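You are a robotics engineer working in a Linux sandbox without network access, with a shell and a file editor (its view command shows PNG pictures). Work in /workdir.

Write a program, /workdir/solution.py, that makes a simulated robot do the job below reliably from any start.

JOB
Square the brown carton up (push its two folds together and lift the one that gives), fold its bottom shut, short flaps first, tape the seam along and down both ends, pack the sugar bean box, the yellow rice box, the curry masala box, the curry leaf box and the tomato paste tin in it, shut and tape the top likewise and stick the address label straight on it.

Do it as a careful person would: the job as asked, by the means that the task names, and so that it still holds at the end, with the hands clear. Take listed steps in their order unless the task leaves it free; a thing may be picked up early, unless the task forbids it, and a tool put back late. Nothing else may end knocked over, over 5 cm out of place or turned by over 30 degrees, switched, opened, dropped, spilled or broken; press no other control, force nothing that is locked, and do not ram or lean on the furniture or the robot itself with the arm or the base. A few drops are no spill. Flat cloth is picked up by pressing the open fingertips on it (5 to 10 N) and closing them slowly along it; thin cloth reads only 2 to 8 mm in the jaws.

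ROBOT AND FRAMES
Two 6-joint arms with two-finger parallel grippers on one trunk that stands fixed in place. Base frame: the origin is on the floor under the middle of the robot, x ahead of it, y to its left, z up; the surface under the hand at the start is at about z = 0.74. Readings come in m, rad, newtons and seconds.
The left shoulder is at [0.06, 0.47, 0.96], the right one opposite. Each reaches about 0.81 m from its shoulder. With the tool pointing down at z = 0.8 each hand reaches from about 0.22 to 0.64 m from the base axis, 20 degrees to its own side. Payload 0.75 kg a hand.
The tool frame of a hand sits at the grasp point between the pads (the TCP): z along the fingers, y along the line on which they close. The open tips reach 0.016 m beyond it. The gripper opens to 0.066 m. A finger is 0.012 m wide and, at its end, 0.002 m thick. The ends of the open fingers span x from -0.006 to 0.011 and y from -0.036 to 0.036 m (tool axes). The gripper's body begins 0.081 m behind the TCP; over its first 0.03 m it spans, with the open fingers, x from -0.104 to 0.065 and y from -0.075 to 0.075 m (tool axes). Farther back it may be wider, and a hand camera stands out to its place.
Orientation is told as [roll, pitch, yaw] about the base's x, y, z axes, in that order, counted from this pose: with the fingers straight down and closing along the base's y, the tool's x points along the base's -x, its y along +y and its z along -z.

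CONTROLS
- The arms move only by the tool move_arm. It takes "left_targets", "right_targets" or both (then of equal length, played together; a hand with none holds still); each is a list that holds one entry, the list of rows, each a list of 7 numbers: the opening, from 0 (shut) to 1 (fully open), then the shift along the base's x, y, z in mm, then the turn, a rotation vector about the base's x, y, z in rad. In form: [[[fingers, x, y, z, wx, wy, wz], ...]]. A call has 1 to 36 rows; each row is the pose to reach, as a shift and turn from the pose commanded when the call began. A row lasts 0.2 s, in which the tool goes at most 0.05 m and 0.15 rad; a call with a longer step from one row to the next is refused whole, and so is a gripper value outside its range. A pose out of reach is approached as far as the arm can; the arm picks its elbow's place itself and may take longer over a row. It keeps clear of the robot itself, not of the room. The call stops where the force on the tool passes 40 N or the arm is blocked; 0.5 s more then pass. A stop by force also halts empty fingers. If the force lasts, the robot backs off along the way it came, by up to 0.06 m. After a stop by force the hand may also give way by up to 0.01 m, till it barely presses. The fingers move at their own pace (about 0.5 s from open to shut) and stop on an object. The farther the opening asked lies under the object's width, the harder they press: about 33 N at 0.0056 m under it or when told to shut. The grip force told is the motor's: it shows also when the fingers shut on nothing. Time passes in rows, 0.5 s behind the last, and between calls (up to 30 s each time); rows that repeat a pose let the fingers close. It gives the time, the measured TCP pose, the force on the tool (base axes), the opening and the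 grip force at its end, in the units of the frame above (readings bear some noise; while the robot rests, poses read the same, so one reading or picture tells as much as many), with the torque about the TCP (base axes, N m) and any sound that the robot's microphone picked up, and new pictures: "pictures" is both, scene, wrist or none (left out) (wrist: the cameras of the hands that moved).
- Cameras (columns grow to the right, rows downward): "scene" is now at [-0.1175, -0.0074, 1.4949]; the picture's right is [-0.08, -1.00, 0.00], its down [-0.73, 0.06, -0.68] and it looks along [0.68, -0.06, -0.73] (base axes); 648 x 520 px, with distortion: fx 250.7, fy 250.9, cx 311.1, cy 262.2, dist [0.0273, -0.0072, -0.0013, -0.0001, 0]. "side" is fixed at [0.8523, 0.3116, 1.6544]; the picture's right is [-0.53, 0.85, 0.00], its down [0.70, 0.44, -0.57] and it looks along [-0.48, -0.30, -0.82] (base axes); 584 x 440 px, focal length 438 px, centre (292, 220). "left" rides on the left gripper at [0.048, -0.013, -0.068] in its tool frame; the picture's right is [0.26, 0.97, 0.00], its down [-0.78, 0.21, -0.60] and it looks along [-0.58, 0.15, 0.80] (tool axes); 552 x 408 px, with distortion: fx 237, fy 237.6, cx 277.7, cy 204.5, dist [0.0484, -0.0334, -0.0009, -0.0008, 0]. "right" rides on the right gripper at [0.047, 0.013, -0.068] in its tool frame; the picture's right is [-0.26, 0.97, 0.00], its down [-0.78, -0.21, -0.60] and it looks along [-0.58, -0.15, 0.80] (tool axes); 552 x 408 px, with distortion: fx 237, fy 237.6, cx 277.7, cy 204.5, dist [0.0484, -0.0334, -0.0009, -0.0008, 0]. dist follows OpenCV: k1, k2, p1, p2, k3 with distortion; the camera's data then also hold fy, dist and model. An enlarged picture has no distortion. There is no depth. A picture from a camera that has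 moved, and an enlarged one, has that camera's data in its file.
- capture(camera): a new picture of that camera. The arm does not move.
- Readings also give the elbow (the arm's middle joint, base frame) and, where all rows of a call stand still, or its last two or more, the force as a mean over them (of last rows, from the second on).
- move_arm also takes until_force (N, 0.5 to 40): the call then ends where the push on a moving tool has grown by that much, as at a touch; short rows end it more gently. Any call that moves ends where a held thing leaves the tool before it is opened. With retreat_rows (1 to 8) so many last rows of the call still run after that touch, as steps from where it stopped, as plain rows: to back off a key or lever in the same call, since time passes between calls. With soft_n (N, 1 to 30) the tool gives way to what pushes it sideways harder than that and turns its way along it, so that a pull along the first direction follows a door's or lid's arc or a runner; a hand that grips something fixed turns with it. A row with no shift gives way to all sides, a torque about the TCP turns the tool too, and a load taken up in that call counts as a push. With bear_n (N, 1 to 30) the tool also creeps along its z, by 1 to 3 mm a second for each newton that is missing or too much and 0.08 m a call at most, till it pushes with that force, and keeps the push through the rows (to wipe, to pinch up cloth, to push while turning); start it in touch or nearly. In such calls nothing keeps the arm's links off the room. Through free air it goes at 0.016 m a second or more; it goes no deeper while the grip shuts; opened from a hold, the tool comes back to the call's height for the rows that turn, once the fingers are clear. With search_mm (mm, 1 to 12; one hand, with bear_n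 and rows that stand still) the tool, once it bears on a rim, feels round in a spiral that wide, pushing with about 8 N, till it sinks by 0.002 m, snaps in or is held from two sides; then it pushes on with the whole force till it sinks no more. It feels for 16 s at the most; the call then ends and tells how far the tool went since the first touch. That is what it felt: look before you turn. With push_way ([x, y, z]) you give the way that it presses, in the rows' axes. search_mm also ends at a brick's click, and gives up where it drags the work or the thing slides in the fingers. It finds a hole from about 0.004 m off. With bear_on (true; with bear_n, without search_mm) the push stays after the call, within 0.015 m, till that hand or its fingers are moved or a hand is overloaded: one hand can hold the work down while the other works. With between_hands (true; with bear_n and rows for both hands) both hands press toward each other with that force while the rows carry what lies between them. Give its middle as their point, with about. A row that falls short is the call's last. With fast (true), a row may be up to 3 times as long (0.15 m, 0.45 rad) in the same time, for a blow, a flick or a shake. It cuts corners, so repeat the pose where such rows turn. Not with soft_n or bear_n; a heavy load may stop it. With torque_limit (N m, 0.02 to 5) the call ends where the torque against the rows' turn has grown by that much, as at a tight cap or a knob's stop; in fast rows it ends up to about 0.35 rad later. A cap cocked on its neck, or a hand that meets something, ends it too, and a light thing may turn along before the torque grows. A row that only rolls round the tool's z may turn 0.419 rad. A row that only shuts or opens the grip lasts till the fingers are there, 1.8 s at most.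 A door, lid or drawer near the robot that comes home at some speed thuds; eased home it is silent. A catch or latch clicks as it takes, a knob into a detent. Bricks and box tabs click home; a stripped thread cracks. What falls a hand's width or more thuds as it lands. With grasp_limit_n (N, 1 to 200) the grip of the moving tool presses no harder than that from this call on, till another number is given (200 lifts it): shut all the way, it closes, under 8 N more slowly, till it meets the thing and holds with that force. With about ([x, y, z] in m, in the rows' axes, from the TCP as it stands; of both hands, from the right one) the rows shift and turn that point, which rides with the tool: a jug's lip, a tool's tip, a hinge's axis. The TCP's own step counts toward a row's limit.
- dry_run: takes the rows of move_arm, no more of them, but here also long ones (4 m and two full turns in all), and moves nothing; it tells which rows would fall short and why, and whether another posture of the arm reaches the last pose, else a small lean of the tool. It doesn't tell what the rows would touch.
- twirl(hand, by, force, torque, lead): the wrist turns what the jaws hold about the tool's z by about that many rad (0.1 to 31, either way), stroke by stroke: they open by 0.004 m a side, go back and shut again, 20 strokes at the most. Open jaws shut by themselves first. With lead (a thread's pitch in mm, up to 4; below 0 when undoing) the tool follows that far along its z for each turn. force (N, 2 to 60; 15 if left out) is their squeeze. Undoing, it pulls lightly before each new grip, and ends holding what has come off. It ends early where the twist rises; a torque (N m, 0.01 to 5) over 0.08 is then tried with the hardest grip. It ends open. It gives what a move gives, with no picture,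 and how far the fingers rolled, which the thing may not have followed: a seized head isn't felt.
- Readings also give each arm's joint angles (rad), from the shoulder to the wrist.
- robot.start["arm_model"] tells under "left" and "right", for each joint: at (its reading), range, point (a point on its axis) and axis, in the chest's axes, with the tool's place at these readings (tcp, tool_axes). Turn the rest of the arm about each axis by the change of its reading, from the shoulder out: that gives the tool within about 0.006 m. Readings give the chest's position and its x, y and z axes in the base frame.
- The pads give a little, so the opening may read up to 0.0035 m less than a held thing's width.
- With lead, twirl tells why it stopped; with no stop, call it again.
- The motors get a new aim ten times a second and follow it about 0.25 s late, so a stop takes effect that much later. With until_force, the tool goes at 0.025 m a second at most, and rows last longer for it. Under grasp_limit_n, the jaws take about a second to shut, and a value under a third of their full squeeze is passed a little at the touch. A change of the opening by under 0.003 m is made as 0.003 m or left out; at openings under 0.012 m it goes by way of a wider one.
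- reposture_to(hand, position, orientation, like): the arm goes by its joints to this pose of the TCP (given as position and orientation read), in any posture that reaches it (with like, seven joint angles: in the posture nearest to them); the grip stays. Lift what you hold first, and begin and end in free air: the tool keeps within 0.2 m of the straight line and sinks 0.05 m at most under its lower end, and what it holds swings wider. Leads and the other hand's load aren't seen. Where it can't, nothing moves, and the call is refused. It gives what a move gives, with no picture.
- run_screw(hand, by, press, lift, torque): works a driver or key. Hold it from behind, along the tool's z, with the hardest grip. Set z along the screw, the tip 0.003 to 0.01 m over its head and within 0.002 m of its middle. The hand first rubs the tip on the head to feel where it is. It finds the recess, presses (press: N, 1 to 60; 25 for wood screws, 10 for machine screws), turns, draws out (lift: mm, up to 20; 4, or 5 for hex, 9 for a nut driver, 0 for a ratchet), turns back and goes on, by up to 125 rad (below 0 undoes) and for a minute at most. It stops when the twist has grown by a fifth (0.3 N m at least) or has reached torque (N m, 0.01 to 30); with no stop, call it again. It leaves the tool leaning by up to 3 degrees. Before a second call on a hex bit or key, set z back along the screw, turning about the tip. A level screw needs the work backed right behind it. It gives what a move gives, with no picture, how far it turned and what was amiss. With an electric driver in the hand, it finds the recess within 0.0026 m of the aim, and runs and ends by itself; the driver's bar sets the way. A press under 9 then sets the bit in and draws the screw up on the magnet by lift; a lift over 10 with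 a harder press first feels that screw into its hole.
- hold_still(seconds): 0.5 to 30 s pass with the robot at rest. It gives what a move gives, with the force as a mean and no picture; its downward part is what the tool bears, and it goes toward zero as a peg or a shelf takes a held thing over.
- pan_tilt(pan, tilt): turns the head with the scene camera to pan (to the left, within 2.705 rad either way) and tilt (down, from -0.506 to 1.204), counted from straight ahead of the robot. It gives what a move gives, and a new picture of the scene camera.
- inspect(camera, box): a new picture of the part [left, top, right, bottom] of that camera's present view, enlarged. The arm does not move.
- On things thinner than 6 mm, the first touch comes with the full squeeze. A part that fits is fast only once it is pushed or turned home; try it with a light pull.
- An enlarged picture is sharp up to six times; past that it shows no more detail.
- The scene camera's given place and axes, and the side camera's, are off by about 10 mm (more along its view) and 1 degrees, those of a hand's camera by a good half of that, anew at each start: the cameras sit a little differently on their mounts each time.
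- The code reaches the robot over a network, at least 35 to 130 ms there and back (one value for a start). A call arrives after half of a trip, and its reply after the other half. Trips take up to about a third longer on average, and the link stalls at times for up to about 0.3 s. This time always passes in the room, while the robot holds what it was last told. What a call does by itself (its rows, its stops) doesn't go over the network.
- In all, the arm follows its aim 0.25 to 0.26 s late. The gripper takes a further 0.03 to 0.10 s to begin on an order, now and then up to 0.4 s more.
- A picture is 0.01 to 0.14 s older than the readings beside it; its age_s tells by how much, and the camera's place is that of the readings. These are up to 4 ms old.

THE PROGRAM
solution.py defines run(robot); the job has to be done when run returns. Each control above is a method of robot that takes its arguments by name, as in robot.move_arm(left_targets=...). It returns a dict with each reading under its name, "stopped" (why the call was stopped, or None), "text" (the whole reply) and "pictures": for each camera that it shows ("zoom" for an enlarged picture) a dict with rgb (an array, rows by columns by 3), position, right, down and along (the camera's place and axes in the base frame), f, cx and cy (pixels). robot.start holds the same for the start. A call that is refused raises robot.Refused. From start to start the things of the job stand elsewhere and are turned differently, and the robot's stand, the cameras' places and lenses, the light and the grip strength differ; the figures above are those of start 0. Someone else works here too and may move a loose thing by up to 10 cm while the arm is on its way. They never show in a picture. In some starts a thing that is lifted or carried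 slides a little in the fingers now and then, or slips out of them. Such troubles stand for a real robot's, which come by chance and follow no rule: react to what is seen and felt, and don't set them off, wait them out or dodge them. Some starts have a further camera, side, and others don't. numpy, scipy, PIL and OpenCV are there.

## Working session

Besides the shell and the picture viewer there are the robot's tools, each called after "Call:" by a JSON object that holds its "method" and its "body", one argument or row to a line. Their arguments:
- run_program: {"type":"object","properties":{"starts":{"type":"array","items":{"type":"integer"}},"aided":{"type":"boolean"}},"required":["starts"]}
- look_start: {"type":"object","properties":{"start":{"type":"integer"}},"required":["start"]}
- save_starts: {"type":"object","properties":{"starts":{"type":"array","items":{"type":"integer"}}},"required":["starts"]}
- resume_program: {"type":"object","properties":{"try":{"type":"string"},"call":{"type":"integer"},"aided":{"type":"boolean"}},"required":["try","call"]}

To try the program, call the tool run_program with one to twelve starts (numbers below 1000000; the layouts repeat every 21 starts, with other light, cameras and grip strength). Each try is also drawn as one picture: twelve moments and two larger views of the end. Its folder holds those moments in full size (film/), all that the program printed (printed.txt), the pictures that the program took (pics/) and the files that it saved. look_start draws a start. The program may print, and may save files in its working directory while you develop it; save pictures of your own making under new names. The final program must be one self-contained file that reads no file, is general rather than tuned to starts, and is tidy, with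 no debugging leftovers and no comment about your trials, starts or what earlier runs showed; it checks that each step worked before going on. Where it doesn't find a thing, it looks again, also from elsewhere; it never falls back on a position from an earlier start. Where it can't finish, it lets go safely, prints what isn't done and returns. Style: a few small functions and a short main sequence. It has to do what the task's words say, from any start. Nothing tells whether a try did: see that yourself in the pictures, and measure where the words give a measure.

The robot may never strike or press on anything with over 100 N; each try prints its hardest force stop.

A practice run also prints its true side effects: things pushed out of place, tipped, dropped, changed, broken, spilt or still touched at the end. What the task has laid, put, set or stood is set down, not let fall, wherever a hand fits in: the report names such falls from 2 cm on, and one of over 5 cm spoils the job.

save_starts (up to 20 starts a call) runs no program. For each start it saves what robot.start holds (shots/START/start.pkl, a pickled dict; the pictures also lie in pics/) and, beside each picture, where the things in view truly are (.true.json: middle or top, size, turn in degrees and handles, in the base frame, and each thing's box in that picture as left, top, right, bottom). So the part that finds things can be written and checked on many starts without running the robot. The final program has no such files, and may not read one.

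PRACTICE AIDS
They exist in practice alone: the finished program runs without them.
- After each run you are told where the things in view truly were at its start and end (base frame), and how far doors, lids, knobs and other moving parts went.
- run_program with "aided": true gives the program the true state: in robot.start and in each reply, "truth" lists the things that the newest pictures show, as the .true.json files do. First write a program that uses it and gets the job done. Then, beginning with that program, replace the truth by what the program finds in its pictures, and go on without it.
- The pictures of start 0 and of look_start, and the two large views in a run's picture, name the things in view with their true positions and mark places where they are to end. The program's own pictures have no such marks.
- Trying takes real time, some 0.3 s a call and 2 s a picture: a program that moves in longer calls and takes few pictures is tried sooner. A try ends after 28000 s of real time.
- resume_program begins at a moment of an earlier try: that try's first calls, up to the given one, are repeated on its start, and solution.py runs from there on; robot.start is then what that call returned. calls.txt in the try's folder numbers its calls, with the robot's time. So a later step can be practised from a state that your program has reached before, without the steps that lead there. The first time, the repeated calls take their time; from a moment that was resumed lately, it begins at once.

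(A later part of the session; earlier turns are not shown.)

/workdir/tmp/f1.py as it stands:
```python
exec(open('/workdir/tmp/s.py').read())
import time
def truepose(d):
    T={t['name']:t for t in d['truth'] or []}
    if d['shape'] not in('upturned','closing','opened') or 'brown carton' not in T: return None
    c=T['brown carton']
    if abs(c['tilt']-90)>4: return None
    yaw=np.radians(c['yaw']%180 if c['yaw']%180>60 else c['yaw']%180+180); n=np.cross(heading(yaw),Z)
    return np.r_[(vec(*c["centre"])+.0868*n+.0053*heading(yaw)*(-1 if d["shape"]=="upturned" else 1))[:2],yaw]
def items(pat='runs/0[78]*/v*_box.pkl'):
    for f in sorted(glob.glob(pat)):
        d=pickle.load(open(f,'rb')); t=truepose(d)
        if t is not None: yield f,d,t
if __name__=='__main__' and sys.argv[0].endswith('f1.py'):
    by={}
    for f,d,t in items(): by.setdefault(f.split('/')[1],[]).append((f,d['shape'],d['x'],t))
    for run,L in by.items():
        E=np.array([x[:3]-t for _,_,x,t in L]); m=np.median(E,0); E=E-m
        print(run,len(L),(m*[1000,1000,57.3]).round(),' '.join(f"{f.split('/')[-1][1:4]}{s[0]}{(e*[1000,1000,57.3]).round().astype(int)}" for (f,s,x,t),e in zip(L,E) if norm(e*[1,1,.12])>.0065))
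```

```bash
cd /workdir && cat src/e_tape.py src/f_turn.py
```

```text
# ---------------------------------------------------------------- taping

ROLLER = vec(0.232, -0.036, 0.003)
GUN_WIDTH = 0.022
CARRY = vec(0.2, -0.45, 2.3, 0, 0.5, -2.6)

# Places of the roller: along the seam, above it, the handle's lean, and a shift and cant that offset the arm's sideways give.
BEFORE_WALL = (-0.016, -0.04, 3)
ON_FAR_WALL = [(0.016, up, 3, 0.004) for up in (-0.04, -0.012)]
ON_SEAM = [(along, -0.011, lean, -0.006, cant) for along, lean, cant in ((0.08, 10, 3.3), (0.16, 15, 3.3), (0.24, 25, 2.5))]
ROUND_NEAR_EDGE = [(0.256, -0.002, 25), (0.27, -0.004, 30), (0.274, -0.008, 45), (0.266, -0.016, 58), (0.248, -0.016, 58)]
ON_NEAR_WALL = [(0.226, -0.018, 58), (0.226, -0.035, 58), (0.226, -0.058, 57),
                (0.228, -0.058, 50), (0.231, -0.058, 44), (0.234, -0.058, 38), (0.238, -0.058, 32)]
OFF_WALL = [(0.29, -0.045, 35), (0.31, 0.03, 50)]


class Held:
    """A thing in a hand, with its origin and axes in the tool's."""

    def tool_pose(self, origin, axes):
        R = axes @ self.axes.T
        return origin - R @ self.origin, R


class Gun(Held):
    """The tape gun, for the right hand. Its axes: along the handle, towards the roll, and up as it lies."""

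    def __init__(self, rig, eyes):
        self.rig, self.eyes, self.arm = rig, eyes, rig.right
        self.pose = self.home = self.side = None
        self.touched = False

    def seek(self):
        """Find the gun; its home is where someone else last put it."""
        last = vec(0.42, -0.36, TABLE) if self.pose is None else on_table([0.06 * X], self.pose)[0]
        pose, self.side = self.eyes.seek('tape gun', find_gun, 0.3, [last], PLACES[::-1])
        if self.home is None or (not self.touched and moved(self.pose, pose, 0.05) > 0.025):
            self.home = pose
        self.pose, self.touched = pose, False
        log('gun lies', pose, self.side, 'home', self.home); self.rig.thing('gun')  #D

    @staticmethod
    def roomy(pose):
        """The pose, moved ahead if the leaning hand would have no room between the gun and the robot's stand."""
        return pose + (0.335 - pose[0]) * heading(pose[2]) if pose[0] < 0.32 else pose

    def lead_by_handle(self, way, speed):
        """Pinch the handle from above at the first pose of a way, either way round, follow the way and let go."""
        rig, arm = self.rig, self.arm
        ways = [[(p, R @ about_z(about)) for p, R in [(way[0][0] - 0.06 * way[0][1][:, 2], way[0][1])] + way] for about in (0, np.pi)]
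        way = max(ways, key=lambda way: min(arm.posture(way)[1], 0.2))
        rig.reach(arm, way, 0.8, height=1.03)
        self.touched = True
        rig.pinch({arm: way[1:2]}, GUN_WIDTH)
        rig.move({arm: way[2:]}, speed=speed, spin=0.5)
        rig.show('led', arm); rig.snap(); rig.thing('gun')  #D
        let_go(rig, arm)
        self.seek()

    def turn_over(self, goal):
        """Lift the gun by its handle's end till it hangs, turn it, and tip it over its roller to lie hub up, heading for the goal."""
        def hand(at, yaw, lean=0):
            return at, about_z(yaw) @ rot(Y, -lean) @ DOWN

        arm, length, start = self.arm, 0.283, on_table([vec(-0.04, 0, GUN_LEVEL)], self.pose)[0]
        end = on_table([vec((0.28 - goal[0]) / np.cos(goal[2]), 0, GUN_LEVEL + 0.004)], goal)[0]
        half_turn, high = np.pi * (self.side < 0), TABLE + length + 0.05
        arc = [hand(end + length * ((1 - np.cos(a)) * heading(goal[2]) + (np.sin(a) - 0.1 * np.sin(a) ** 4) * Z), goal[2], 25 * np.sin(a))
               for a in np.radians(np.linspace(90, 0, 10))]
        lifted, middle = (arm.within(vec(*at[:2], high), 0.45) for at in (start, (start + arc[0][0]) / 2))
        stretch = np.arcsin(min(norm(start - arm.within(start, 0.55)) / 0.2, 0.7)) * np.cross(arm.outward(start), Z)
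        spin = wrap(goal[2] + half_turn - self.pose[2])
        self.lead_by_handle([(start, turn(stretch) @ hand(start, self.pose[2])[1]), hand(lifted, self.pose[2])]
                            + [hand(middle, self.pose[2] + t * spin) for t in (0.25, 0.5, 0.75, 1)]
                            + [(p, R @ about_z(half_turn)) for p, R in [(vec(*arc[0][0][:2], high), arc[0][1])] + arc], 0.07)

    def bring(self, goal):
        """Get the lying gun to a pose, hub up."""
        if self.side < 0 or abs(wrap(goal[2] - self.pose[2])) > 0.7 or norm((self.pose - self.arm.shoulder)[:2]) > 0.56:
            self.turn_over(goal)
        if self.side > 0 and moved(self.pose, goal, 0.05) > 0.015:
            self.lead_by_handle([(vec(*pose[:2], TABLE + GUN_LEVEL), about_z(pose[2]) @ DOWN) for pose in (self.pose, goal)], 0.04)
        if self.side < 0 or moved(self.pose, goal, 0.05) > 0.025:
            raise Failed('the tape gun did not get to its place')

    def bring_home(self):
        self.seek()
        self.bring(self.home)

    def upright(self, box, along, up, lean, across=0.0, cant=0.0):
        """The tool pose for a place of the roller, counted from the far end of the seam."""
        axes = rot(box.m, cant) @ rot(box.w, -lean) @ np.column_stack([-Z, -box.m, -box.w])
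        return self.tool_pose(box.at(along - 0.122, across, up + 0.0025) - axes @ ROLLER, axes)

    def roller(self, p, R):
        return p + R @ (self.origin + self.axes @ ROLLER)

    def lag(self, way):
        arm = self.arm
        return (self.roller(arm.aim_p, arm.aim_R) - self.roller(arm.p, arm.R)) @ way

    def lying(self, pose):
        """The hand's pose on the lying gun, and a posture above it from which the wrist can turn the gun upright."""
        origin, axes = vec(*pose[:2], TABLE + GUN_LEVEL), about_z(pose[2])
        for tilt in (0, 3, -3, 6, -6, 9, -9, 12, -12):
            p, R = self.tool_pose(origin, rot(axes[:, 0], tilt) @ axes)
            q, margin = self.arm.posture([(p + 0.05 * Z, R), (p, R)], lambda q: q[3] + q[5] < 0)
            if margin > 0.07:
                return p, R, q
        raise Failed('the tape gun is out of reach')

    def take(self):
        """Grip the handle leaning, so that it comes to rest against the palm."""
        rig, arm = self.rig, self.arm
        self.seek()
        self.bring(self.roomy(self.home))
        self.axes = tool(rot(Y, -44) @ -Z, -Y).T
        self.origin = self.axes @ vec(-0.04, 0, 0.006)
        p, R, q = self.lying(self.pose)
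        rig.go(arm, grip=0.8)
        rig.assume(arm, CARRY)
        rig.assume(arm, q)
        rig.go(arm, p, R, speed=0.08, free=True)
        seen, support = track_gun(self.eyes.scene(vec(*self.pose[:2], TABLE) + 0.06 * heading(self.pose[2]), 0.2), self.pose)
        log('gun at hand', self.pose, seen, round(support, 2)); rig.thing('gun')  #D
        if support < 0.3 or moved(self.pose, seen, 0.05) > 0.015:
            raise Failed('the tape gun has been moved')
        self.touched = True
        rig.pinch({arm: [(p, R)]}, GUN_WIDTH)
        arm.load = (4.0, self.origin + self.axes @ vec(0.11, 0.005, 0))
        rig.shift(arm, 0.05 * Z, speed=0.06)
        rig.sweep(arm, CARRY)
        self.origin, self.axes = rot(Y, -5) @ self.origin, rot(Y, -5) @ self.axes
        if not arm.holds(GUN_WIDTH):
            raise Failed('the tape gun slipped')

    def measure(self):
        """See how the gun has settled in the fingers; gives how much of its outline was found."""
        arm = self.arm

        def held(x):
            return turn(x[3:]) @ self.origin + x[:3], turn(x[3:]) @ self.axes

        def shape(x):
            origin, axes = held(x)
            return [arm.p + (origin + part @ axes.T) @ arm.R.T for part in GUN_RED]

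        view = self.eyes.scene(np.concatenate(shape(np.zeros(6))).mean(0), 0.2)
        x, support = fit([view], [view.colour(*RED, value=0.15)], shape, np.zeros(6), vec(0.004, 0.002, 0.004, 0.01, 0.1, 0.01),
                         (0.025, 0.012, 0.006, 0.004))
        dbg_gun(self, view, shape(x), held(x), x, support)  #D
        self.origin, self.axes = held(x)
        return support

    def put_down(self):
        rig, arm = self.rig, self.arm
        p, R, q = self.lying(self.roomy(self.home))
        rig.sweep(arm, CARRY)
        rig.sweep(arm, q)
        rig.go(arm, p + 0.012 * Z, speed=0.06, free=True)
        rig.settle(arm)
        with contextlib.suppress(Failed):
            rig.go(arm, p - 0.003 * Z, speed=0.03)
            arm.load = NO_LOAD
            rig.go(arm, p)
        arm.load = NO_LOAD
        rig.snap(); rig.thing('gun'); rig.show('down', arm)  #D
        rig.go(arm, grip=0.8, hold=2)
        rig.shift(arm, 0.06 * Z, speed=0.08)
        rig.park(arm)


def roll(gun, box, points, into=0 * X, press=0.0):
    """Take the roller through points, pressing into a face so that the hand is held back by at least so much."""
    rig, arm, deeper = gun.rig, gun.arm, 0.0

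    def to(point):
        p, R = gun.upright(box, *point)
        rig.go(arm, p + deeper * into, R, speed=0.04, spin=0.4, hold=1)
        dbg_roll(gun, box, point)  #D
        if norm(gun.lag(np.eye(3))) > 0.04:
            raise Failed('the roller is stuck')

    to(points[0])
    missing = press - gun.lag(into)
    if missing > 0.018:
        raise Failed('the roller does not bear on the carton')
    if missing > 0.001:
        deeper = min(missing + 0.001, 0.01)
        to(points[0])
    for point in points[1:]:
        to(point)


def climb_edge(gun, box):
    """Roll from where the far wall is felt onto the seam; the soft arm may hang low, so go higher until the roller is over the edge."""
    wall = (gun.roller(gun.arm.p, gun.arm.R) - box.at(-0.122)) @ box.m
    roll(gun, box, [(wall + 0.014, 0.001, 5)])
    for up in (0.007, 0.012, 0.017, 0.022):
        roll(gun, box, [(wall + 0.019, up, 8)])
        if up - gun.lag(Z) > 0.007 and gun.lag(box.m) < 0.006:
            return roll(gun, box, [(wall + 0.03, *ON_SEAM[0][1:]), ON_SEAM[0]], -Z, 0.017)
    raise Failed('the roller did not get over the edge')


def start_tape(rig, box, gun):
    """Roll the tape up the far wall and onto the seam, while the left hand holds the flaps."""
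    p, R = gun.upright(box, -0.04, -0.04, 3)
    rig.sweep(gun.arm, joints_for(gun.arm.side, vec(p[0] - 0.05, p[1] - 0.17, max(p[2] + 0.04, 1.08)), R))
    gun.measure()
    rig.go(gun.arm, *gun.upright(box, -0.04, -0.04, 3), speed=0.1, free=True)
    rig.settle(gun.arm)
    if gun.measure() < 0.3:
        raise Failed('the tape gun does not sit right in the hand')
    rig.sounds = ''
    roll(gun, box, [BEFORE_WALL])
    roll(gun, box, ON_FAR_WALL, box.m, 0.021)
    climb_edge(gun, box)
    if 'rip' not in rig.sounds or 'snap' in rig.sounds:
        raise Failed('the tape did not take hold')


def finish_tape(rig, box, gun):
    """Roll the tape along the seam and down the near wall and cut it; the left hand makes way and pins the carton."""
    left = rig.left
    pin, R = by_tip(box.at(-0.03, 0.058, 0.0025), facing(-Z - 0.4 * box.w - 0.1 * box.m, box.m, box.w), 0)
    rig.shift(left, 0.05 * Z, speed=0.06)
    rig.shift(left, 0.2 * box.w + 0.04 * Z)
    rig.glide(left, pin + 0.06 * Z + 0.17 * box.w + 0.08 * box.m, R)
    roll(gun, box, ON_SEAM, -Z, 0.017)
    rig.go(left, pin + 0.03 * Z, free=True)
    rig.go(left, pin - 0.016 * Z, speed=0.05)
    roll(gun, box, ROUND_NEAR_EDGE)
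    torn = 'snap' in rig.sounds
    roll(gun, box, ON_NEAR_WALL, -box.m, 0.016)
    roll(gun, box, OFF_WALL)
    if torn:
        raise Failed('the tape tore')


def leave_seam(rig, box, gun):
    """Lift both hands off the carton and bring the gun round to its side."""
    left, right = rig.arms
    rise = np.clip(box.top[2] + 0.09 - gun.roller(right.aim_p, right.aim_R)[2], 0, 0.09)
    rig.move({left: [(left.aim_p + 0.06 * Z,)], right: [(right.aim_p + rise * Z,)]}, speed=0.08)
    rig.park(left)
    rig.go(right, vec(0.36, -0.28, 1.17), gun.upright(box, 0, 0, 3)[1])


def tape_shows(view, box, end):
    """Whether the wall at one end of the seam (1 near, -1 far) has the tape's stronger colour well down."""
    def saturation(down, *across):
        points = [box.at(end * (LENGTH + CARD) / 2, side * a, -down) for a in across for side in (1, -1)]
        return np.median(sample(view.saturation, view.project(vec(*points))))

    log('tape', end, [round(float(saturation(d, 0.004, 0.012) - saturation(d, 0.05, 0.06)), 2) for d in (0.005, 0.015, 0.025, 0.035, 0.045, 0.055, 0.065)]); dbg_wall(view, box, end)  #D
    return all(saturation(down, 0.004, 0.012) > saturation(down, 0.05, 0.06) + 0.06 for down in (0.015, 0.03))


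def check_tape(job, shape):
    if job.see(shape, (90, 90), (90, 55))[1] < 75:
        raise Failed('the tape does not hold the flaps')
    box = Box(job.carton, RIMS[shape])
    dbg_tape(job, shape)  #D
    far = job.eyes.glance(job.rig.right, box.at(-LENGTH / 2, 0, -0.025), 0.6 * box.m + 0.3 * box.w - 0.8 * Z, 0.2)
    if not tape_shows(job.eyes.scene(box.top, 0.2), box, 1) & tape_shows(far, box, -1):
        raise Failed('the tape does not run down both ends')


def tape_shut(job, shape):
    """Tape the seam that faces up."""
    rig, gun = job.rig, job.gun
    if rig.parked(rig.left):
        fold_long(job, shape)
    box = Box(job.carton, RIMS[shape])
    rig.retry(gun.take, rig.right)
    try:
        start_tape(rig, box, gun)
        finish_tape(rig, box, gun)
    finally:
        with contextlib.suppress(Failed):
            leave_seam(rig, box, gun)
        for _ in range(3):
            if rig.right.holds(GUN_WIDTH):
                with contextlib.suppress(Failed):
                    gun.put_down()
        rig.withdraw()
    check_tape(job, shape)


# ---------------------------------------------------------------- turning over

END_POSE = vec(0.405, -0.035, np.radians(170))
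PACKING_POSE = vec(0.39, -0.034, WORKING_YAW)


def carry_by_walls(rig, pose, goal, tip=0):
    """Hold the upturned carton between the fingertips by its long walls, bring it to a pose and tip it by so many degrees."""
    box, press = Box(pose, 0), 0.0

    def holding(arm, share, clear, gap=0.0):
        t, (x, y, yaw) = np.radians(tip * share), box.pose + (goal - box.pose) * share
        Q = about_z(yaw - box.pose[2]) @ turn(t * box.w)
        middle = vec(x, y, TABLE + clear + 0.136 * np.cos(t) + 0.1235 * np.sin(t))
        touch = middle + Q @ (0.03 * box.m * tip / 90 + 0.015 * Z - arm.side * (WIDTH / 2 + CARD + gap - press) * box.w)
        return by_tip(touch, Q @ facing(arm.side * box.w, box.m))

    def carry(*steps, **options):
        """Move both hands; gives how hard they then squeeze."""
        rig.move({arm: [holding(arm, *step) for step in steps] for arm in rig.arms}, **options)
        log('squeeze', round(press, 4), [round(float(arm.lag(arm.side * box.w)), 4) for arm in rig.arms], rig.left.force, rig.right.force)  #D
        return np.mean([arm.lag(arm.side * box.w) for arm in rig.arms])

    steps = [(share, 0.012) for share in np.linspace(0, 1, 10)] + [(1, 0)]
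    for arm in rig.arms:
        rig.reach(arm, [holding(arm, *step) for step in [(0, 0.03, 0.03), (0, 0)] + steps], 1.0, height=1.02)
    carry((0, 0, 0.012), speed=0.05, free=True)
    rig.settle(*rig.arms)
    while (squeeze := carry((0, 0), speed=0.03)) < 0.008:
        press += min(0.0095 - squeeze, 0.006)
        if press > 0.025:
            raise Failed('the carton is not between the hands')
    for part in (steps[:4], steps[4:7], steps[7:]):
        press += np.clip(0.009 - carry(*part, speed=0.1, spin=0.5), -0.002, 0.003)
        rig.snap(); rig.ang()  #D
    carry((1, 0, press + 0.025), (1, 0.1, press + 0.04), speed=0.08)
    rig.park()


def see_at_work(job, shape, *angles):
    """Find the standing carton and give its flaps' angles; while it is empty, bring it back if it has left the working place."""
    found = job.see(shape, *angles)
    if shape is upturned and moved(job.carton[:3], WORKING_POSE, 0.12) > 0.035:
        carry_by_walls(job.rig, job.carton, WORKING_POSE)
        return job.see(shape, found, near=WORKING_POSE)
    return found


def tip_on_end(job):
    """Roll the upturned carton onto its far end."""
    job.see(upturned, (90, 90))
    carry_by_walls(job.rig, job.carton, END_POSE, 90)
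    job.see(on_end, near=END_POSE)


def set_upright(job):
    """Pinch the long top flaps of the carton that stands on end, roll it onto its bottom and bend those flaps outwards."""
    rig = job.rig
    job.see(on_end)
    box = Box(job.carton, 0)

    def holding(arm, degrees, clear, splay):
        t, (x, y, yaw) = np.radians(degrees), box.pose + (PACKING_POSE - box.pose) * degrees / 90
        Q, out = about_z(yaw - box.pose[2]) @ rot(box.w, degrees), rot(Z, arm.side * splay)
        middle = vec(x, y, TABLE + clear + 0.1235 * np.cos(t) + 0.055 * np.sin(t))
        hinge = 0.0512 * box.m - arm.side * (WIDTH + CARD) / 2 * box.w + 0.028 * Z
        return middle + Q @ (hinge + out @ (0.063 * box.m)), Q @ out @ facing(-box.m - 0.22 * Z, box.w)

    def carry(steps, speed=0.08):
        rig.move({arm: [holding(arm, *step) for step in steps] for arm in rig.arms}, speed=speed, spin=0.5)
        rig.snap(); rig.ang(); rig.show()  #D

    rolling = [(degrees, 0.01, min(8 + degrees / 3, 28)) for degrees in range(0, 91, 15)] + [(90, 0, 28)]
    splaying = [(90, 0, splay) for splay in np.linspace(37, 65, 4)]
    for arm in rig.arms:
        p, R = holding(arm, 0, 0, 0)
        rig.reach(arm, [(p - 0.05 * R[:, 2], R), (p, R)] + [holding(arm, *step) for step in rolling + splaying], 0.6)
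    rig.pinch({arm: [holding(arm, 0, 0, 0)] for arm in rig.arms}, CARD)
    with contextlib.suppress(Failed):
        carry(rolling, speed=0.1)
        carry(splaying)
        rig.call('hold_still', seconds=8)
        carry([(90, 0, 50), (90, 0, 35)])
    rig.move({arm: [(None, None, 0.5)] * 3 + [(arm.aim_p - 0.06 * arm.aim_R[:, 2],)] for arm in rig.arms}, speed=0.08)
    rig.park()
    job.see(opened, (-35, -35), (0, 0), near=PACKING_POSE)
```

```bash
cd /workdir && cut -c1-230 runs/086_start66/log.txt | sed -n '1,200p' | tail -45; ls runs/086_start66 | head -60
```

```text
checkpoint 130 standing it up 192 cpu 11
see upturned [ 0.3148 -0.0216] [90.2  0.8  3.9] 1.69 
[131]  kbf=0 lbf=-1 ltf=0 lw=88 rbf=1 rtf=0 rw=88 ([0.225, -0.021, 0.876], -88.0, 90)
[143] pinch l p[0.314 0.101 0.992] dp[0 0 2] dR[-0.4 -0.3 -0.1] f[ 4 -6  0] w0.0026 q[ 0.9  0.4  1.2  0.2  1.7 -2.3]
[143] pinch r p[ 0.315 -0.144  0.985] dp[ 0 -1 -5] dR[-0.1  0.5  0.3] f[0 1 1] w0.0026 q[ 1.   0.1  1.7 -0.3  1.2  1.1]
[144] carried l p[ 0.273 -0.011  0.991] dp[ 0 -1  1] dR[-0.3 -0.2 -0.1] f[ 3 -2 11] w0.0026 q[ 1.1  0.5  1.2  0.2  1.3 -0.9]
[144] carried r p[ 0.503 -0.095  0.995] dp[ 1 -1  5] dR[ 0.3 -0.5 -0.1] f[8 5 4] w0.0026 q[ 0.6  0.7  0.8  0.2  1.4 -0.6]
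[144]  fbf=-0 kbf=0 kw=92 lbf=1 lw=88 rbf=-1 rtf=0 rw=88 ([0.361, -0.136, 0.882], -18.0, 90)
see upturned [ 0.3943 -0.0579] [161.8   4.3   1.5] 1.51 
[149]  fbf=-0 ftf=2 kbf=0 lbf=1 rbf=-0 rw=88 ([0.362, -0.137, 0.876], -19.0, 90)
checkpoint 149 turning it to the working place 223 cpu 12
see upturned [ 0.3939 -0.0579] [161.8   4.2   1.4] 1.48 
[150]  fbf=-0 ftf=2 kbf=0 lbf=1 rbf=-0 rw=88 ([0.362, -0.137, 0.876], -19.0, 90)
[157] held fbf=-1 kw=93 lbf=141 ltf=0 lw=87 rbf=156 rtf=0 rw=87 ([0.361, -0.133, 0.876], -19.0, 90)
[157]  l p[ 0.303 -0.026  0.907] dp[ 7 -1  9] dR[-0.8 -0.9  0.5] f[  8 -10   3] w0.0 q[ 1.1  0.7  1.  -0.1  1.3 -2.3]
[157]  r p[ 0.482 -0.082  0.893] dp[-5  6 -4] dR[-0.   0.6  0.6] f[-9 -5  1] w0.0 q[ 0.8  0.8  0.9 -0.2  1.3  1.2]
see upturned [ 0.398  -0.0557] [161.6  45.   -0.4] 1.44 
[162]  fbf=-1 ftf=-0 kbf=-2 lbf=92 rbf=95 rw=88 ([0.365, -0.134, 0.876], -19.0, 90)
[162] TROUBLE the short flaps sprang back fold_short:1318
[162]  l p[0.333 0.419 1.049] dp[ 3 -1 -1] dR[ 0.2  0.1 -0.4] f[ 4 -2  0] w0.0 q[ 0.2 -0.3  1.9 -0.   1.5  0.2]
[162]  r p[ 0.333 -0.419  1.046] dp[ 3  1 -4] dR[-0.3  1.   0.1] f[6 1 2] w0.0 q[ 0.2 -0.3  1.9 -0.   1.5  0.2]
[163]  fbf=-1 ftf=-0 kbf=-2 lbf=92 rbf=95 rw=88 ([0.365, -0.134, 0.876], -19.0, 90)
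see upturned [ 0.3976 -0.0556] [161.6  71.3  -0.5] 1.37 
[164]  fbf=-1 ftf=-0 kbf=-2 lbf=92 rbf=95 rw=88 ([0.365, -0.134, 0.876], -19.0, 90)
[169] held fbf=-1 kw=93 lbf=147 ltf=0 lw=87 rbf=155 rtf=0 rw=87 ([0.366, -0.132, 0.876], -18.0, 90)
[169]  l p[ 0.306 -0.022  0.904] dp[6 1 7] dR[-0.7 -0.9  0.4] f[  6 -11   2] w0.0 q[ 1.1  0.7  1.1 -0.1  1.3 -2.3]
[169]  r p[ 0.486 -0.081  0.894] dp[-4  5 -3] dR[0.  0.3 0.6] f[-9 -6  1] w0.0 q[ 0.8  0.8  0.9 -0.2  1.3  1.2]
see upturned [ 0.4041 -0.0554] [162.1  45.   -0.3] 1.43 
[174]  fbf=-1 ftf=-0 kbf=-1 lbf=100 rbf=101 rw=88 ([0.372, -0.134, 0.876], -18.0, 90)
[174] TROUBLE the short flaps sprang back fold_short:1318
[174]  l p[0.334 0.419 1.048] dp[ 4 -1 -2] dR[ 0.3  0.1 -0.4] f[ 5 -2  2] w0.0 q[ 0.2 -0.3  1.9 -0.   1.5  0.2]
[174]  r p[ 0.334 -0.419  1.046] dp[ 4  1 -4] dR[-0.5  0.9 -0.2] f[4 1 3] w0.0 q[ 0.2 -0.3  1.9 -0.   1.5  0.2]
[175]  fbf=-1 ftf=-0 kbf=-1 lbf=100 rbf=101 rw=88 ([0.372, -0.134, 0.876], -18.0, 90)
see upturned [ 0.404  -0.0554] [162.1  70.4  -0.2] 1.38 
[176]  fbf=-1 ftf=-0 kbf=-1 lbf=100 rbf=101 rw=88 ([0.372, -0.134, 0.876], -18.0, 90)
[181] held fbf=-1 kw=93 lbf=148 ltf=0 lw=87 rbf=155 rtf=0 rw=87 ([0.373, -0.132, 0.876], -18.0, 90)
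[181]  l p[ 0.311 -0.023  0.902] dp[5 0 5] dR[-0.4 -0.8  0.2] f[  8 -11   3] w0.0 q[ 1.1  0.7  1.  -0.1  1.3 -2.3]
[181]  r p[ 0.493 -0.08   0.895] dp[-4  5 -1] dR[0.2 0.2 0.6] f[-10  -6   1] w0.0 q[ 0.8  0.8  0.8 -0.2  1.4  1.1]
see upturned [ 0.4089 -0.054 ] [163.1  43.1  -0.2] 1.44 
[186]  fbf=-1 ftf=-0 kbf=-1 lbf=100 rbf=101 rw=88 ([0.379, -0.134, 0.876], -17.0, 90)
[186] TROUBLE the short flaps sprang back fold_short:1318
[186]  l p[0.333 0.419 1.049] dp[ 3 -1 -1] dR[ 0.3  0.1 -0.4] f[ 5 -1  1] w0.0 q[ 0.2 -0.3  1.9 -0.   1.5  0.2]
[186]  r p[ 0.332 -0.419  1.046] dp[ 2  1 -4] dR[-0.5  0.9 -0. ] f[6 1 2] w0.0 q[ 0.2 -0.3  1.9 -0.   1.5  0.2]
[187]  fbf=-1 ftf=-0 kbf=-1 lbf=100 rbf=101 rw=88 ([0.379, -0.134, 0.876], -17.0, 90)
FAILED folding the short bottom flaps the short flaps sprang back
calls.txt
ck111.pkl
ck130.pkl
ck149.pkl
ck57.pkl
film
film.png
fit111.png
fit112.png
fit130.png
fit131.png
fit149.png
fit150.png
fit162.png
fit164.png
fit174.png
fit176.png
fit186.png
log.txt
pics
printed.txt
solution.py
v111_box.pkl
v112_box.pkl
v130_box.pkl
v131_box.pkl
v149_box.pkl
v150_box.pkl
v162_box.pkl
v164_box.pkl
v174_box.pkl
v176_box.pkl
v186_box.pkl
```

```bash
cd /workdir && cat src/c_eyes.py; cat tmp/f3.py
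```

```text
# ---------------------------------------------------------------- looking

SPOT = vec(0.388, -0.052, TABLE)
PLACES = [vec(x, y, TABLE) for y in (0.36, 0.12, -0.36, -0.12) for x in (0.33, 0.56)]


class Eyes:
    """The cameras, with their true places as far as they are known."""

    def __init__(self, rig):
        self.rig = rig
        self.whole = View(rig.robot.start['pictures']['scene'])
        self.white = {'scene': table_colour([self.whole])}
        self.fix = {name: np.zeros(6) for name in ('scene', 'left', 'right')}
        self.mount = {}
        for arm in rig.arms:
            view = View(rig.robot.start['pictures'][arm.name])
            self.mount[arm.name] = (arm.read_R.T @ (view.position - arm.read_p), arm.read_R.T @ view.axes)

    def on_head(self, view, fix):
        return view.placed(view.position + fix[:3], turn(fix[3:]) @ view.axes)

    def on_hand(self, view, name, p, R, fix):
        position, axes = self.mount[name]
        return view.placed(p + R @ (position + fix[:3]), R @ turn(fix[3:]) @ axes)

    def scene(self, at=SPOT, half=0.3):
        """The scene camera's view, enlarged to so many metres either side of a point."""
        whole = self.on_head(self.whole, self.fix['scene'])
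        middle, reach = whole.project(at), half * whole.scale(at) * whole.size / whole.size[0]
        box = np.r_[np.maximum(middle - reach, 0), np.minimum(middle + reach, whole.size)]
        view = View(self.rig.call('inspect', camera='scene', box=[int(b) for b in box])['pictures']['zoom'])
        return self.on_head(view, self.fix['scene']).balance(self.white['scene'])

    def hand(self, arm):
        view = View(self.rig.call('capture', camera=arm.name)['pictures'][arm.name])
        view = self.on_hand(view, arm.name, arm.p, arm.R, self.fix[arm.name])
        return view.balance(self.white[arm.name]) if arm.name in self.white else view

    def aimed(self, arm, target, along, distance, up):
        """The tool pose at which the hand's camera looks at a point."""
        position, axes = self.mount[arm.name]
        R = tool(along, -up) @ axes.T
        return target - distance * unit(along) - R @ position, R

    def glance(self, arm, at, along, distance):
        """A place as a hand sees it."""
        self.rig.sweep(arm, joints_for(arm.side, *self.aimed(arm, at, along, distance, arm.outward(at))))
        view = self.hand(arm)
        self.rig.park(arm)
        return view

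    def from_above(self, at):
        """A place as the nearer free hand sees it, beyond its fingers."""
        arm = min(self.rig.arms, key=lambda arm: (not self.rig.parked(arm), arm.side * (at[1] + 0.05)))
        out = arm.outward(at)
        lean = np.interp((at - arm.shoulder) @ out, (0.2, 0.5), (-0.35, 0.2))
        return self.glance(arm, at - 0.08 * out, lean * out - Z, 0.4)

    def seek(self, name, find, half, *stages):
        """What find(view, place) gives first, looking at each stage's places from the head and then from a hand."""
        for places in stages:
            for look, at in itertools.product((lambda at: self.scene(at, half), self.from_above), places):
                found = find(look(at), at)
                if found is not None:
                    return found
        raise Failed(f'the {name} was not found')


def survey(rig, eyes, arm, middle, dice, count=12):
    """Pictures of the flat carton from varied postures of one arm, each with its joint readings."""
    postures = []
    for _ in range(20000):
        along = heading(dice.uniform(0, 2 * np.pi)) * dice.uniform(0, 1.3) - Z
        p, R = eyes.aimed(arm, middle + vec(*dice.uniform(-0.05, 0.05, 2), 0), along, dice.uniform(0.27, 0.38), dice.randn(3))
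        q = joints_for(arm.side, p, R)
        if len(postures) >= count / 2:
            q = wrap(q * [1, 1, 1, 1, -1, 1] + [0, 0, 0, np.pi, 0, np.pi])
        if arm.margin(q) > 0.15 and all(0.15 < at[0] < 0.52 and at[1] * arm.side < 0.15 and at[2] > 0.95
                                        for at in (p, p - 0.2 * R[:, 2])):
            postures.append(q)
        if len(postures) == count:
            break
    shots = []
    while postures:
        q = postures.pop(int(np.argmin([norm(q - arm.q) for q in postures])))
        try:
            rig.reposture(arm, q)
        except rig.robot.Refused:
            continue
        shots.append((eyes.hand(arm), arm, arm.q - arm.offset))
    rig.park(arm)
    white = eyes.white.setdefault(arm.name, table_colour([view for view, _, _ in shots]))
    return [(view.balance(white), arm, q) for view, arm, q in shots]


def locate_flat(eyes, guess=None, reaches=(0.05, 0.03, 0.015, 0.008, 0.004)):
    """The flat carton's pose, and the view that shows it."""
    guess = find_flat(eyes.scene(half=0.5)) if guess is None else guess
    view = eyes.scene(vec(*guess[:2], TABLE), 0.3)
    return fit([view], [card_mask(view)], flat, guess, vec(0.03, 0.03, 0.1), reaches)[0], view


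def still_flat(eyes, pose):
    """Whether the flat carton still lies at a pose."""
    seen, view = locate_flat(eyes, pose)
    log('still flat', round(moved(pose, seen, 0.2), 4), round(agreement(view, card_mask(view), flat(seen)), 2))  #D
    return moved(pose, seen, 0.2) < 0.005 and agreement(view, card_mask(view), flat(seen)) > 0.6


def moved(before, after, reach):
    """How far a thing that reaches so far from its middle has moved between two poses."""
    return norm(vec(*(after - before)[:2], reach * wrap(after[2] - before[2])))


def calibrate(rig, eyes):
    """Find the joints' and cameras' true zero from views of the flat carton."""
    dice, roughly = np.random.RandomState(0), (0.06, 0.05, 0.05)
    for _ in range(3):
        pose, scene = locate_flat(eyes, None, roughly)
        shots = [shot for arm in rig.arms for shot in survey(rig, eyes, arm, vec(*pose[:2], TABLE), dice)]
        if moved(pose, locate_flat(eyes, pose, roughly)[0], 0.2) > 0.005:
            continue

        def place(x):
            fix = dict(zip(rig.arms, x[9:].reshape(2, 12)))
            return [eyes.on_head(scene, x[3:9])] + [
                eyes.on_hand(view, arm.name, *chain(arm.side, q + fix[arm][:6])[:2], fix[arm][6:]) for view, arm, q in shots]

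        views = [scene] + [view for view, _, _ in shots]
        spread = np.r_[0.03, 0.03, 0.1, [0.012] * 3, [0.02] * 3, ([0.04] * 6 + [0.005] * 3 + [0.008] * 3) * 2]
        x, support = fit(views, [card_mask(v) for v in views], flat, np.r_[pose, np.zeros(30)],
                         spread, (0.08, 0.05, 0.03, 0.015, 0.008, 0.004, 0.003), place)
        log('calibration', round(support, 2), len(shots), x[:3])  #D
        if support > 0.5:
            eyes.fix['scene'] = x[3:9]
            for arm, fix in zip(rig.arms, x[9:].reshape(2, 12)):
                arm.rezero(fix[:6])
                eyes.fix[arm.name] = fix[6:]
            return rig.park()
    raise Failed('the flat carton was not seen well enough')


def fit_carton(view, shape, guesses):
    """The numbers of a shape of the carton that suit a view best, or None if it has another shape."""
    mask, best = card_mask(view), (0, None)
    for dyaw, dx, dy in itertools.product((0, 0.4, -0.4), (0, 0.07, -0.07), (0, 0.07, -0.07)):
        for guess, first in itertools.product(guesses, (0, 2)):
            shift, spread = vec([dx, dy, dyaw, 0, 0], [0.03, 0.03, 0.15, 0.3, 0.3])[:, :len(guess)]
            x, support = fit([view], [mask], shape, guess + shift, spread, (0.06, 0.03, 0.015, 0.008, 0.004, 0.004)[first:])
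            share = agreement(view, mask, shape(x))
            if share > 0.66 and support > 0.4 and share + support > best[0]:
                best = share + support, x
        if best[0] > 1.3:
            break
    dbg_fit(view, shape, x if best[1] is None else best[1], best[0], (dyaw, dx, dy))  #D
    return best[1]


class Box:
    """Where the standing carton is: the middle of its rim, and its axes towards the near end (m) and the left side (w)."""

    def __init__(self, pose, height):
        self.pose, self.top = pose[:3], vec(*pose[:2], TABLE + height)
        self.m = heading(pose[2])
        self.w = np.cross(self.m, Z)

    def at(self, along, across=0.0, up=0.0):
        return self.top + along * self.m + across * self.w + up * Z


class Job:
    """The robot, and what it knows of the things of the job."""

    def __init__(self, robot):
        self.rig = Rig(robot)
        self.eyes = Eyes(self.rig)
        self.carton = self.bench = self.gun = None

    def see(self, shape, *angles, near=None):
        """Find the carton in a shape, trying each given set of its angles (degrees); gives the angles found."""
        near = self.carton[:3] if near is None else near
        guesses = [np.r_[near, np.radians(degrees)] for degrees in angles or [()]]
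        self.carton = self.eyes.seek('carton in the expected shape', lambda view, _: fit_carton(view, shape, guesses), 0.3,
                                     [np.concatenate(shape(guesses[0])).mean(0)])
        self.rig.ang()  #D
        return np.degrees(self.carton[3:])
exec(open('/workdir/tmp/f1.py').read())
rs=np.random.RandomState(0); by={}
_fit=fit; N=[0]; last=[]
def fit(*a,**k):
    N[0]+=1; r=_fit(*a,**k); last.append(r); return r
prev=None
for f,d,t in items(sys.argv[1]):
    if prev is not None and prev[0]==d['shape'] and norm(prev[1]-d['x'])<.02: continue
    prev=d['shape'],d['x']
    d=loadv(f); v=d['v']; sh=globals()[d['shape']]; a=np.degrees(d['x'][3:])
    A=[(-35,-35)] if d['shape']=='opened' else [(0,0),(70,0)] if a[0]<45 else [(95,0),(95,55)] if a[1]<30 else [(95,55),(95,15)] if a[1]<75 else [(90,90),(90,55)]
    g=t+rs.randn(3)*[.006,.006,.03]; N[0]=0; last.clear(); t0=time.time()
    x=fit_carton(v,sh,[np.r_[g,np.radians(k)] for k in A])
    if x is None: print(f,'NONE'); continue
    s=[r[1] for r in last if r[0] is x][0]
    by.setdefault(f.split('/')[1],[]).append((f,d['shape'],x,t,s,agreement(v,card_mask(v),sh(x)),N[0],d['x']))
for run,L in by.items():
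    E=np.array([l[2][:3]-l[3] for l in L]); m=np.median(E,0); E=E-m
    print(run,len(L),(m*[1000,1000,57.3]).round(),'sup',np.round([min(l[4] for l in L),np.median([l[4] for l in L])],2),' '.join(f"{l[0].split('/')[-1][1:4]}{l[1][0]}{(e*[1000,1000,57.3]).round().astype(int)}s{l[4]:.2f}a{l[5]:.2f}n{l[6]}" for l,e in zip(L,E) if norm(e*[1,1,.12])>.006 or l[6]>4 or np.abs(l[2]-l[7])[3:].max()>.25))
```

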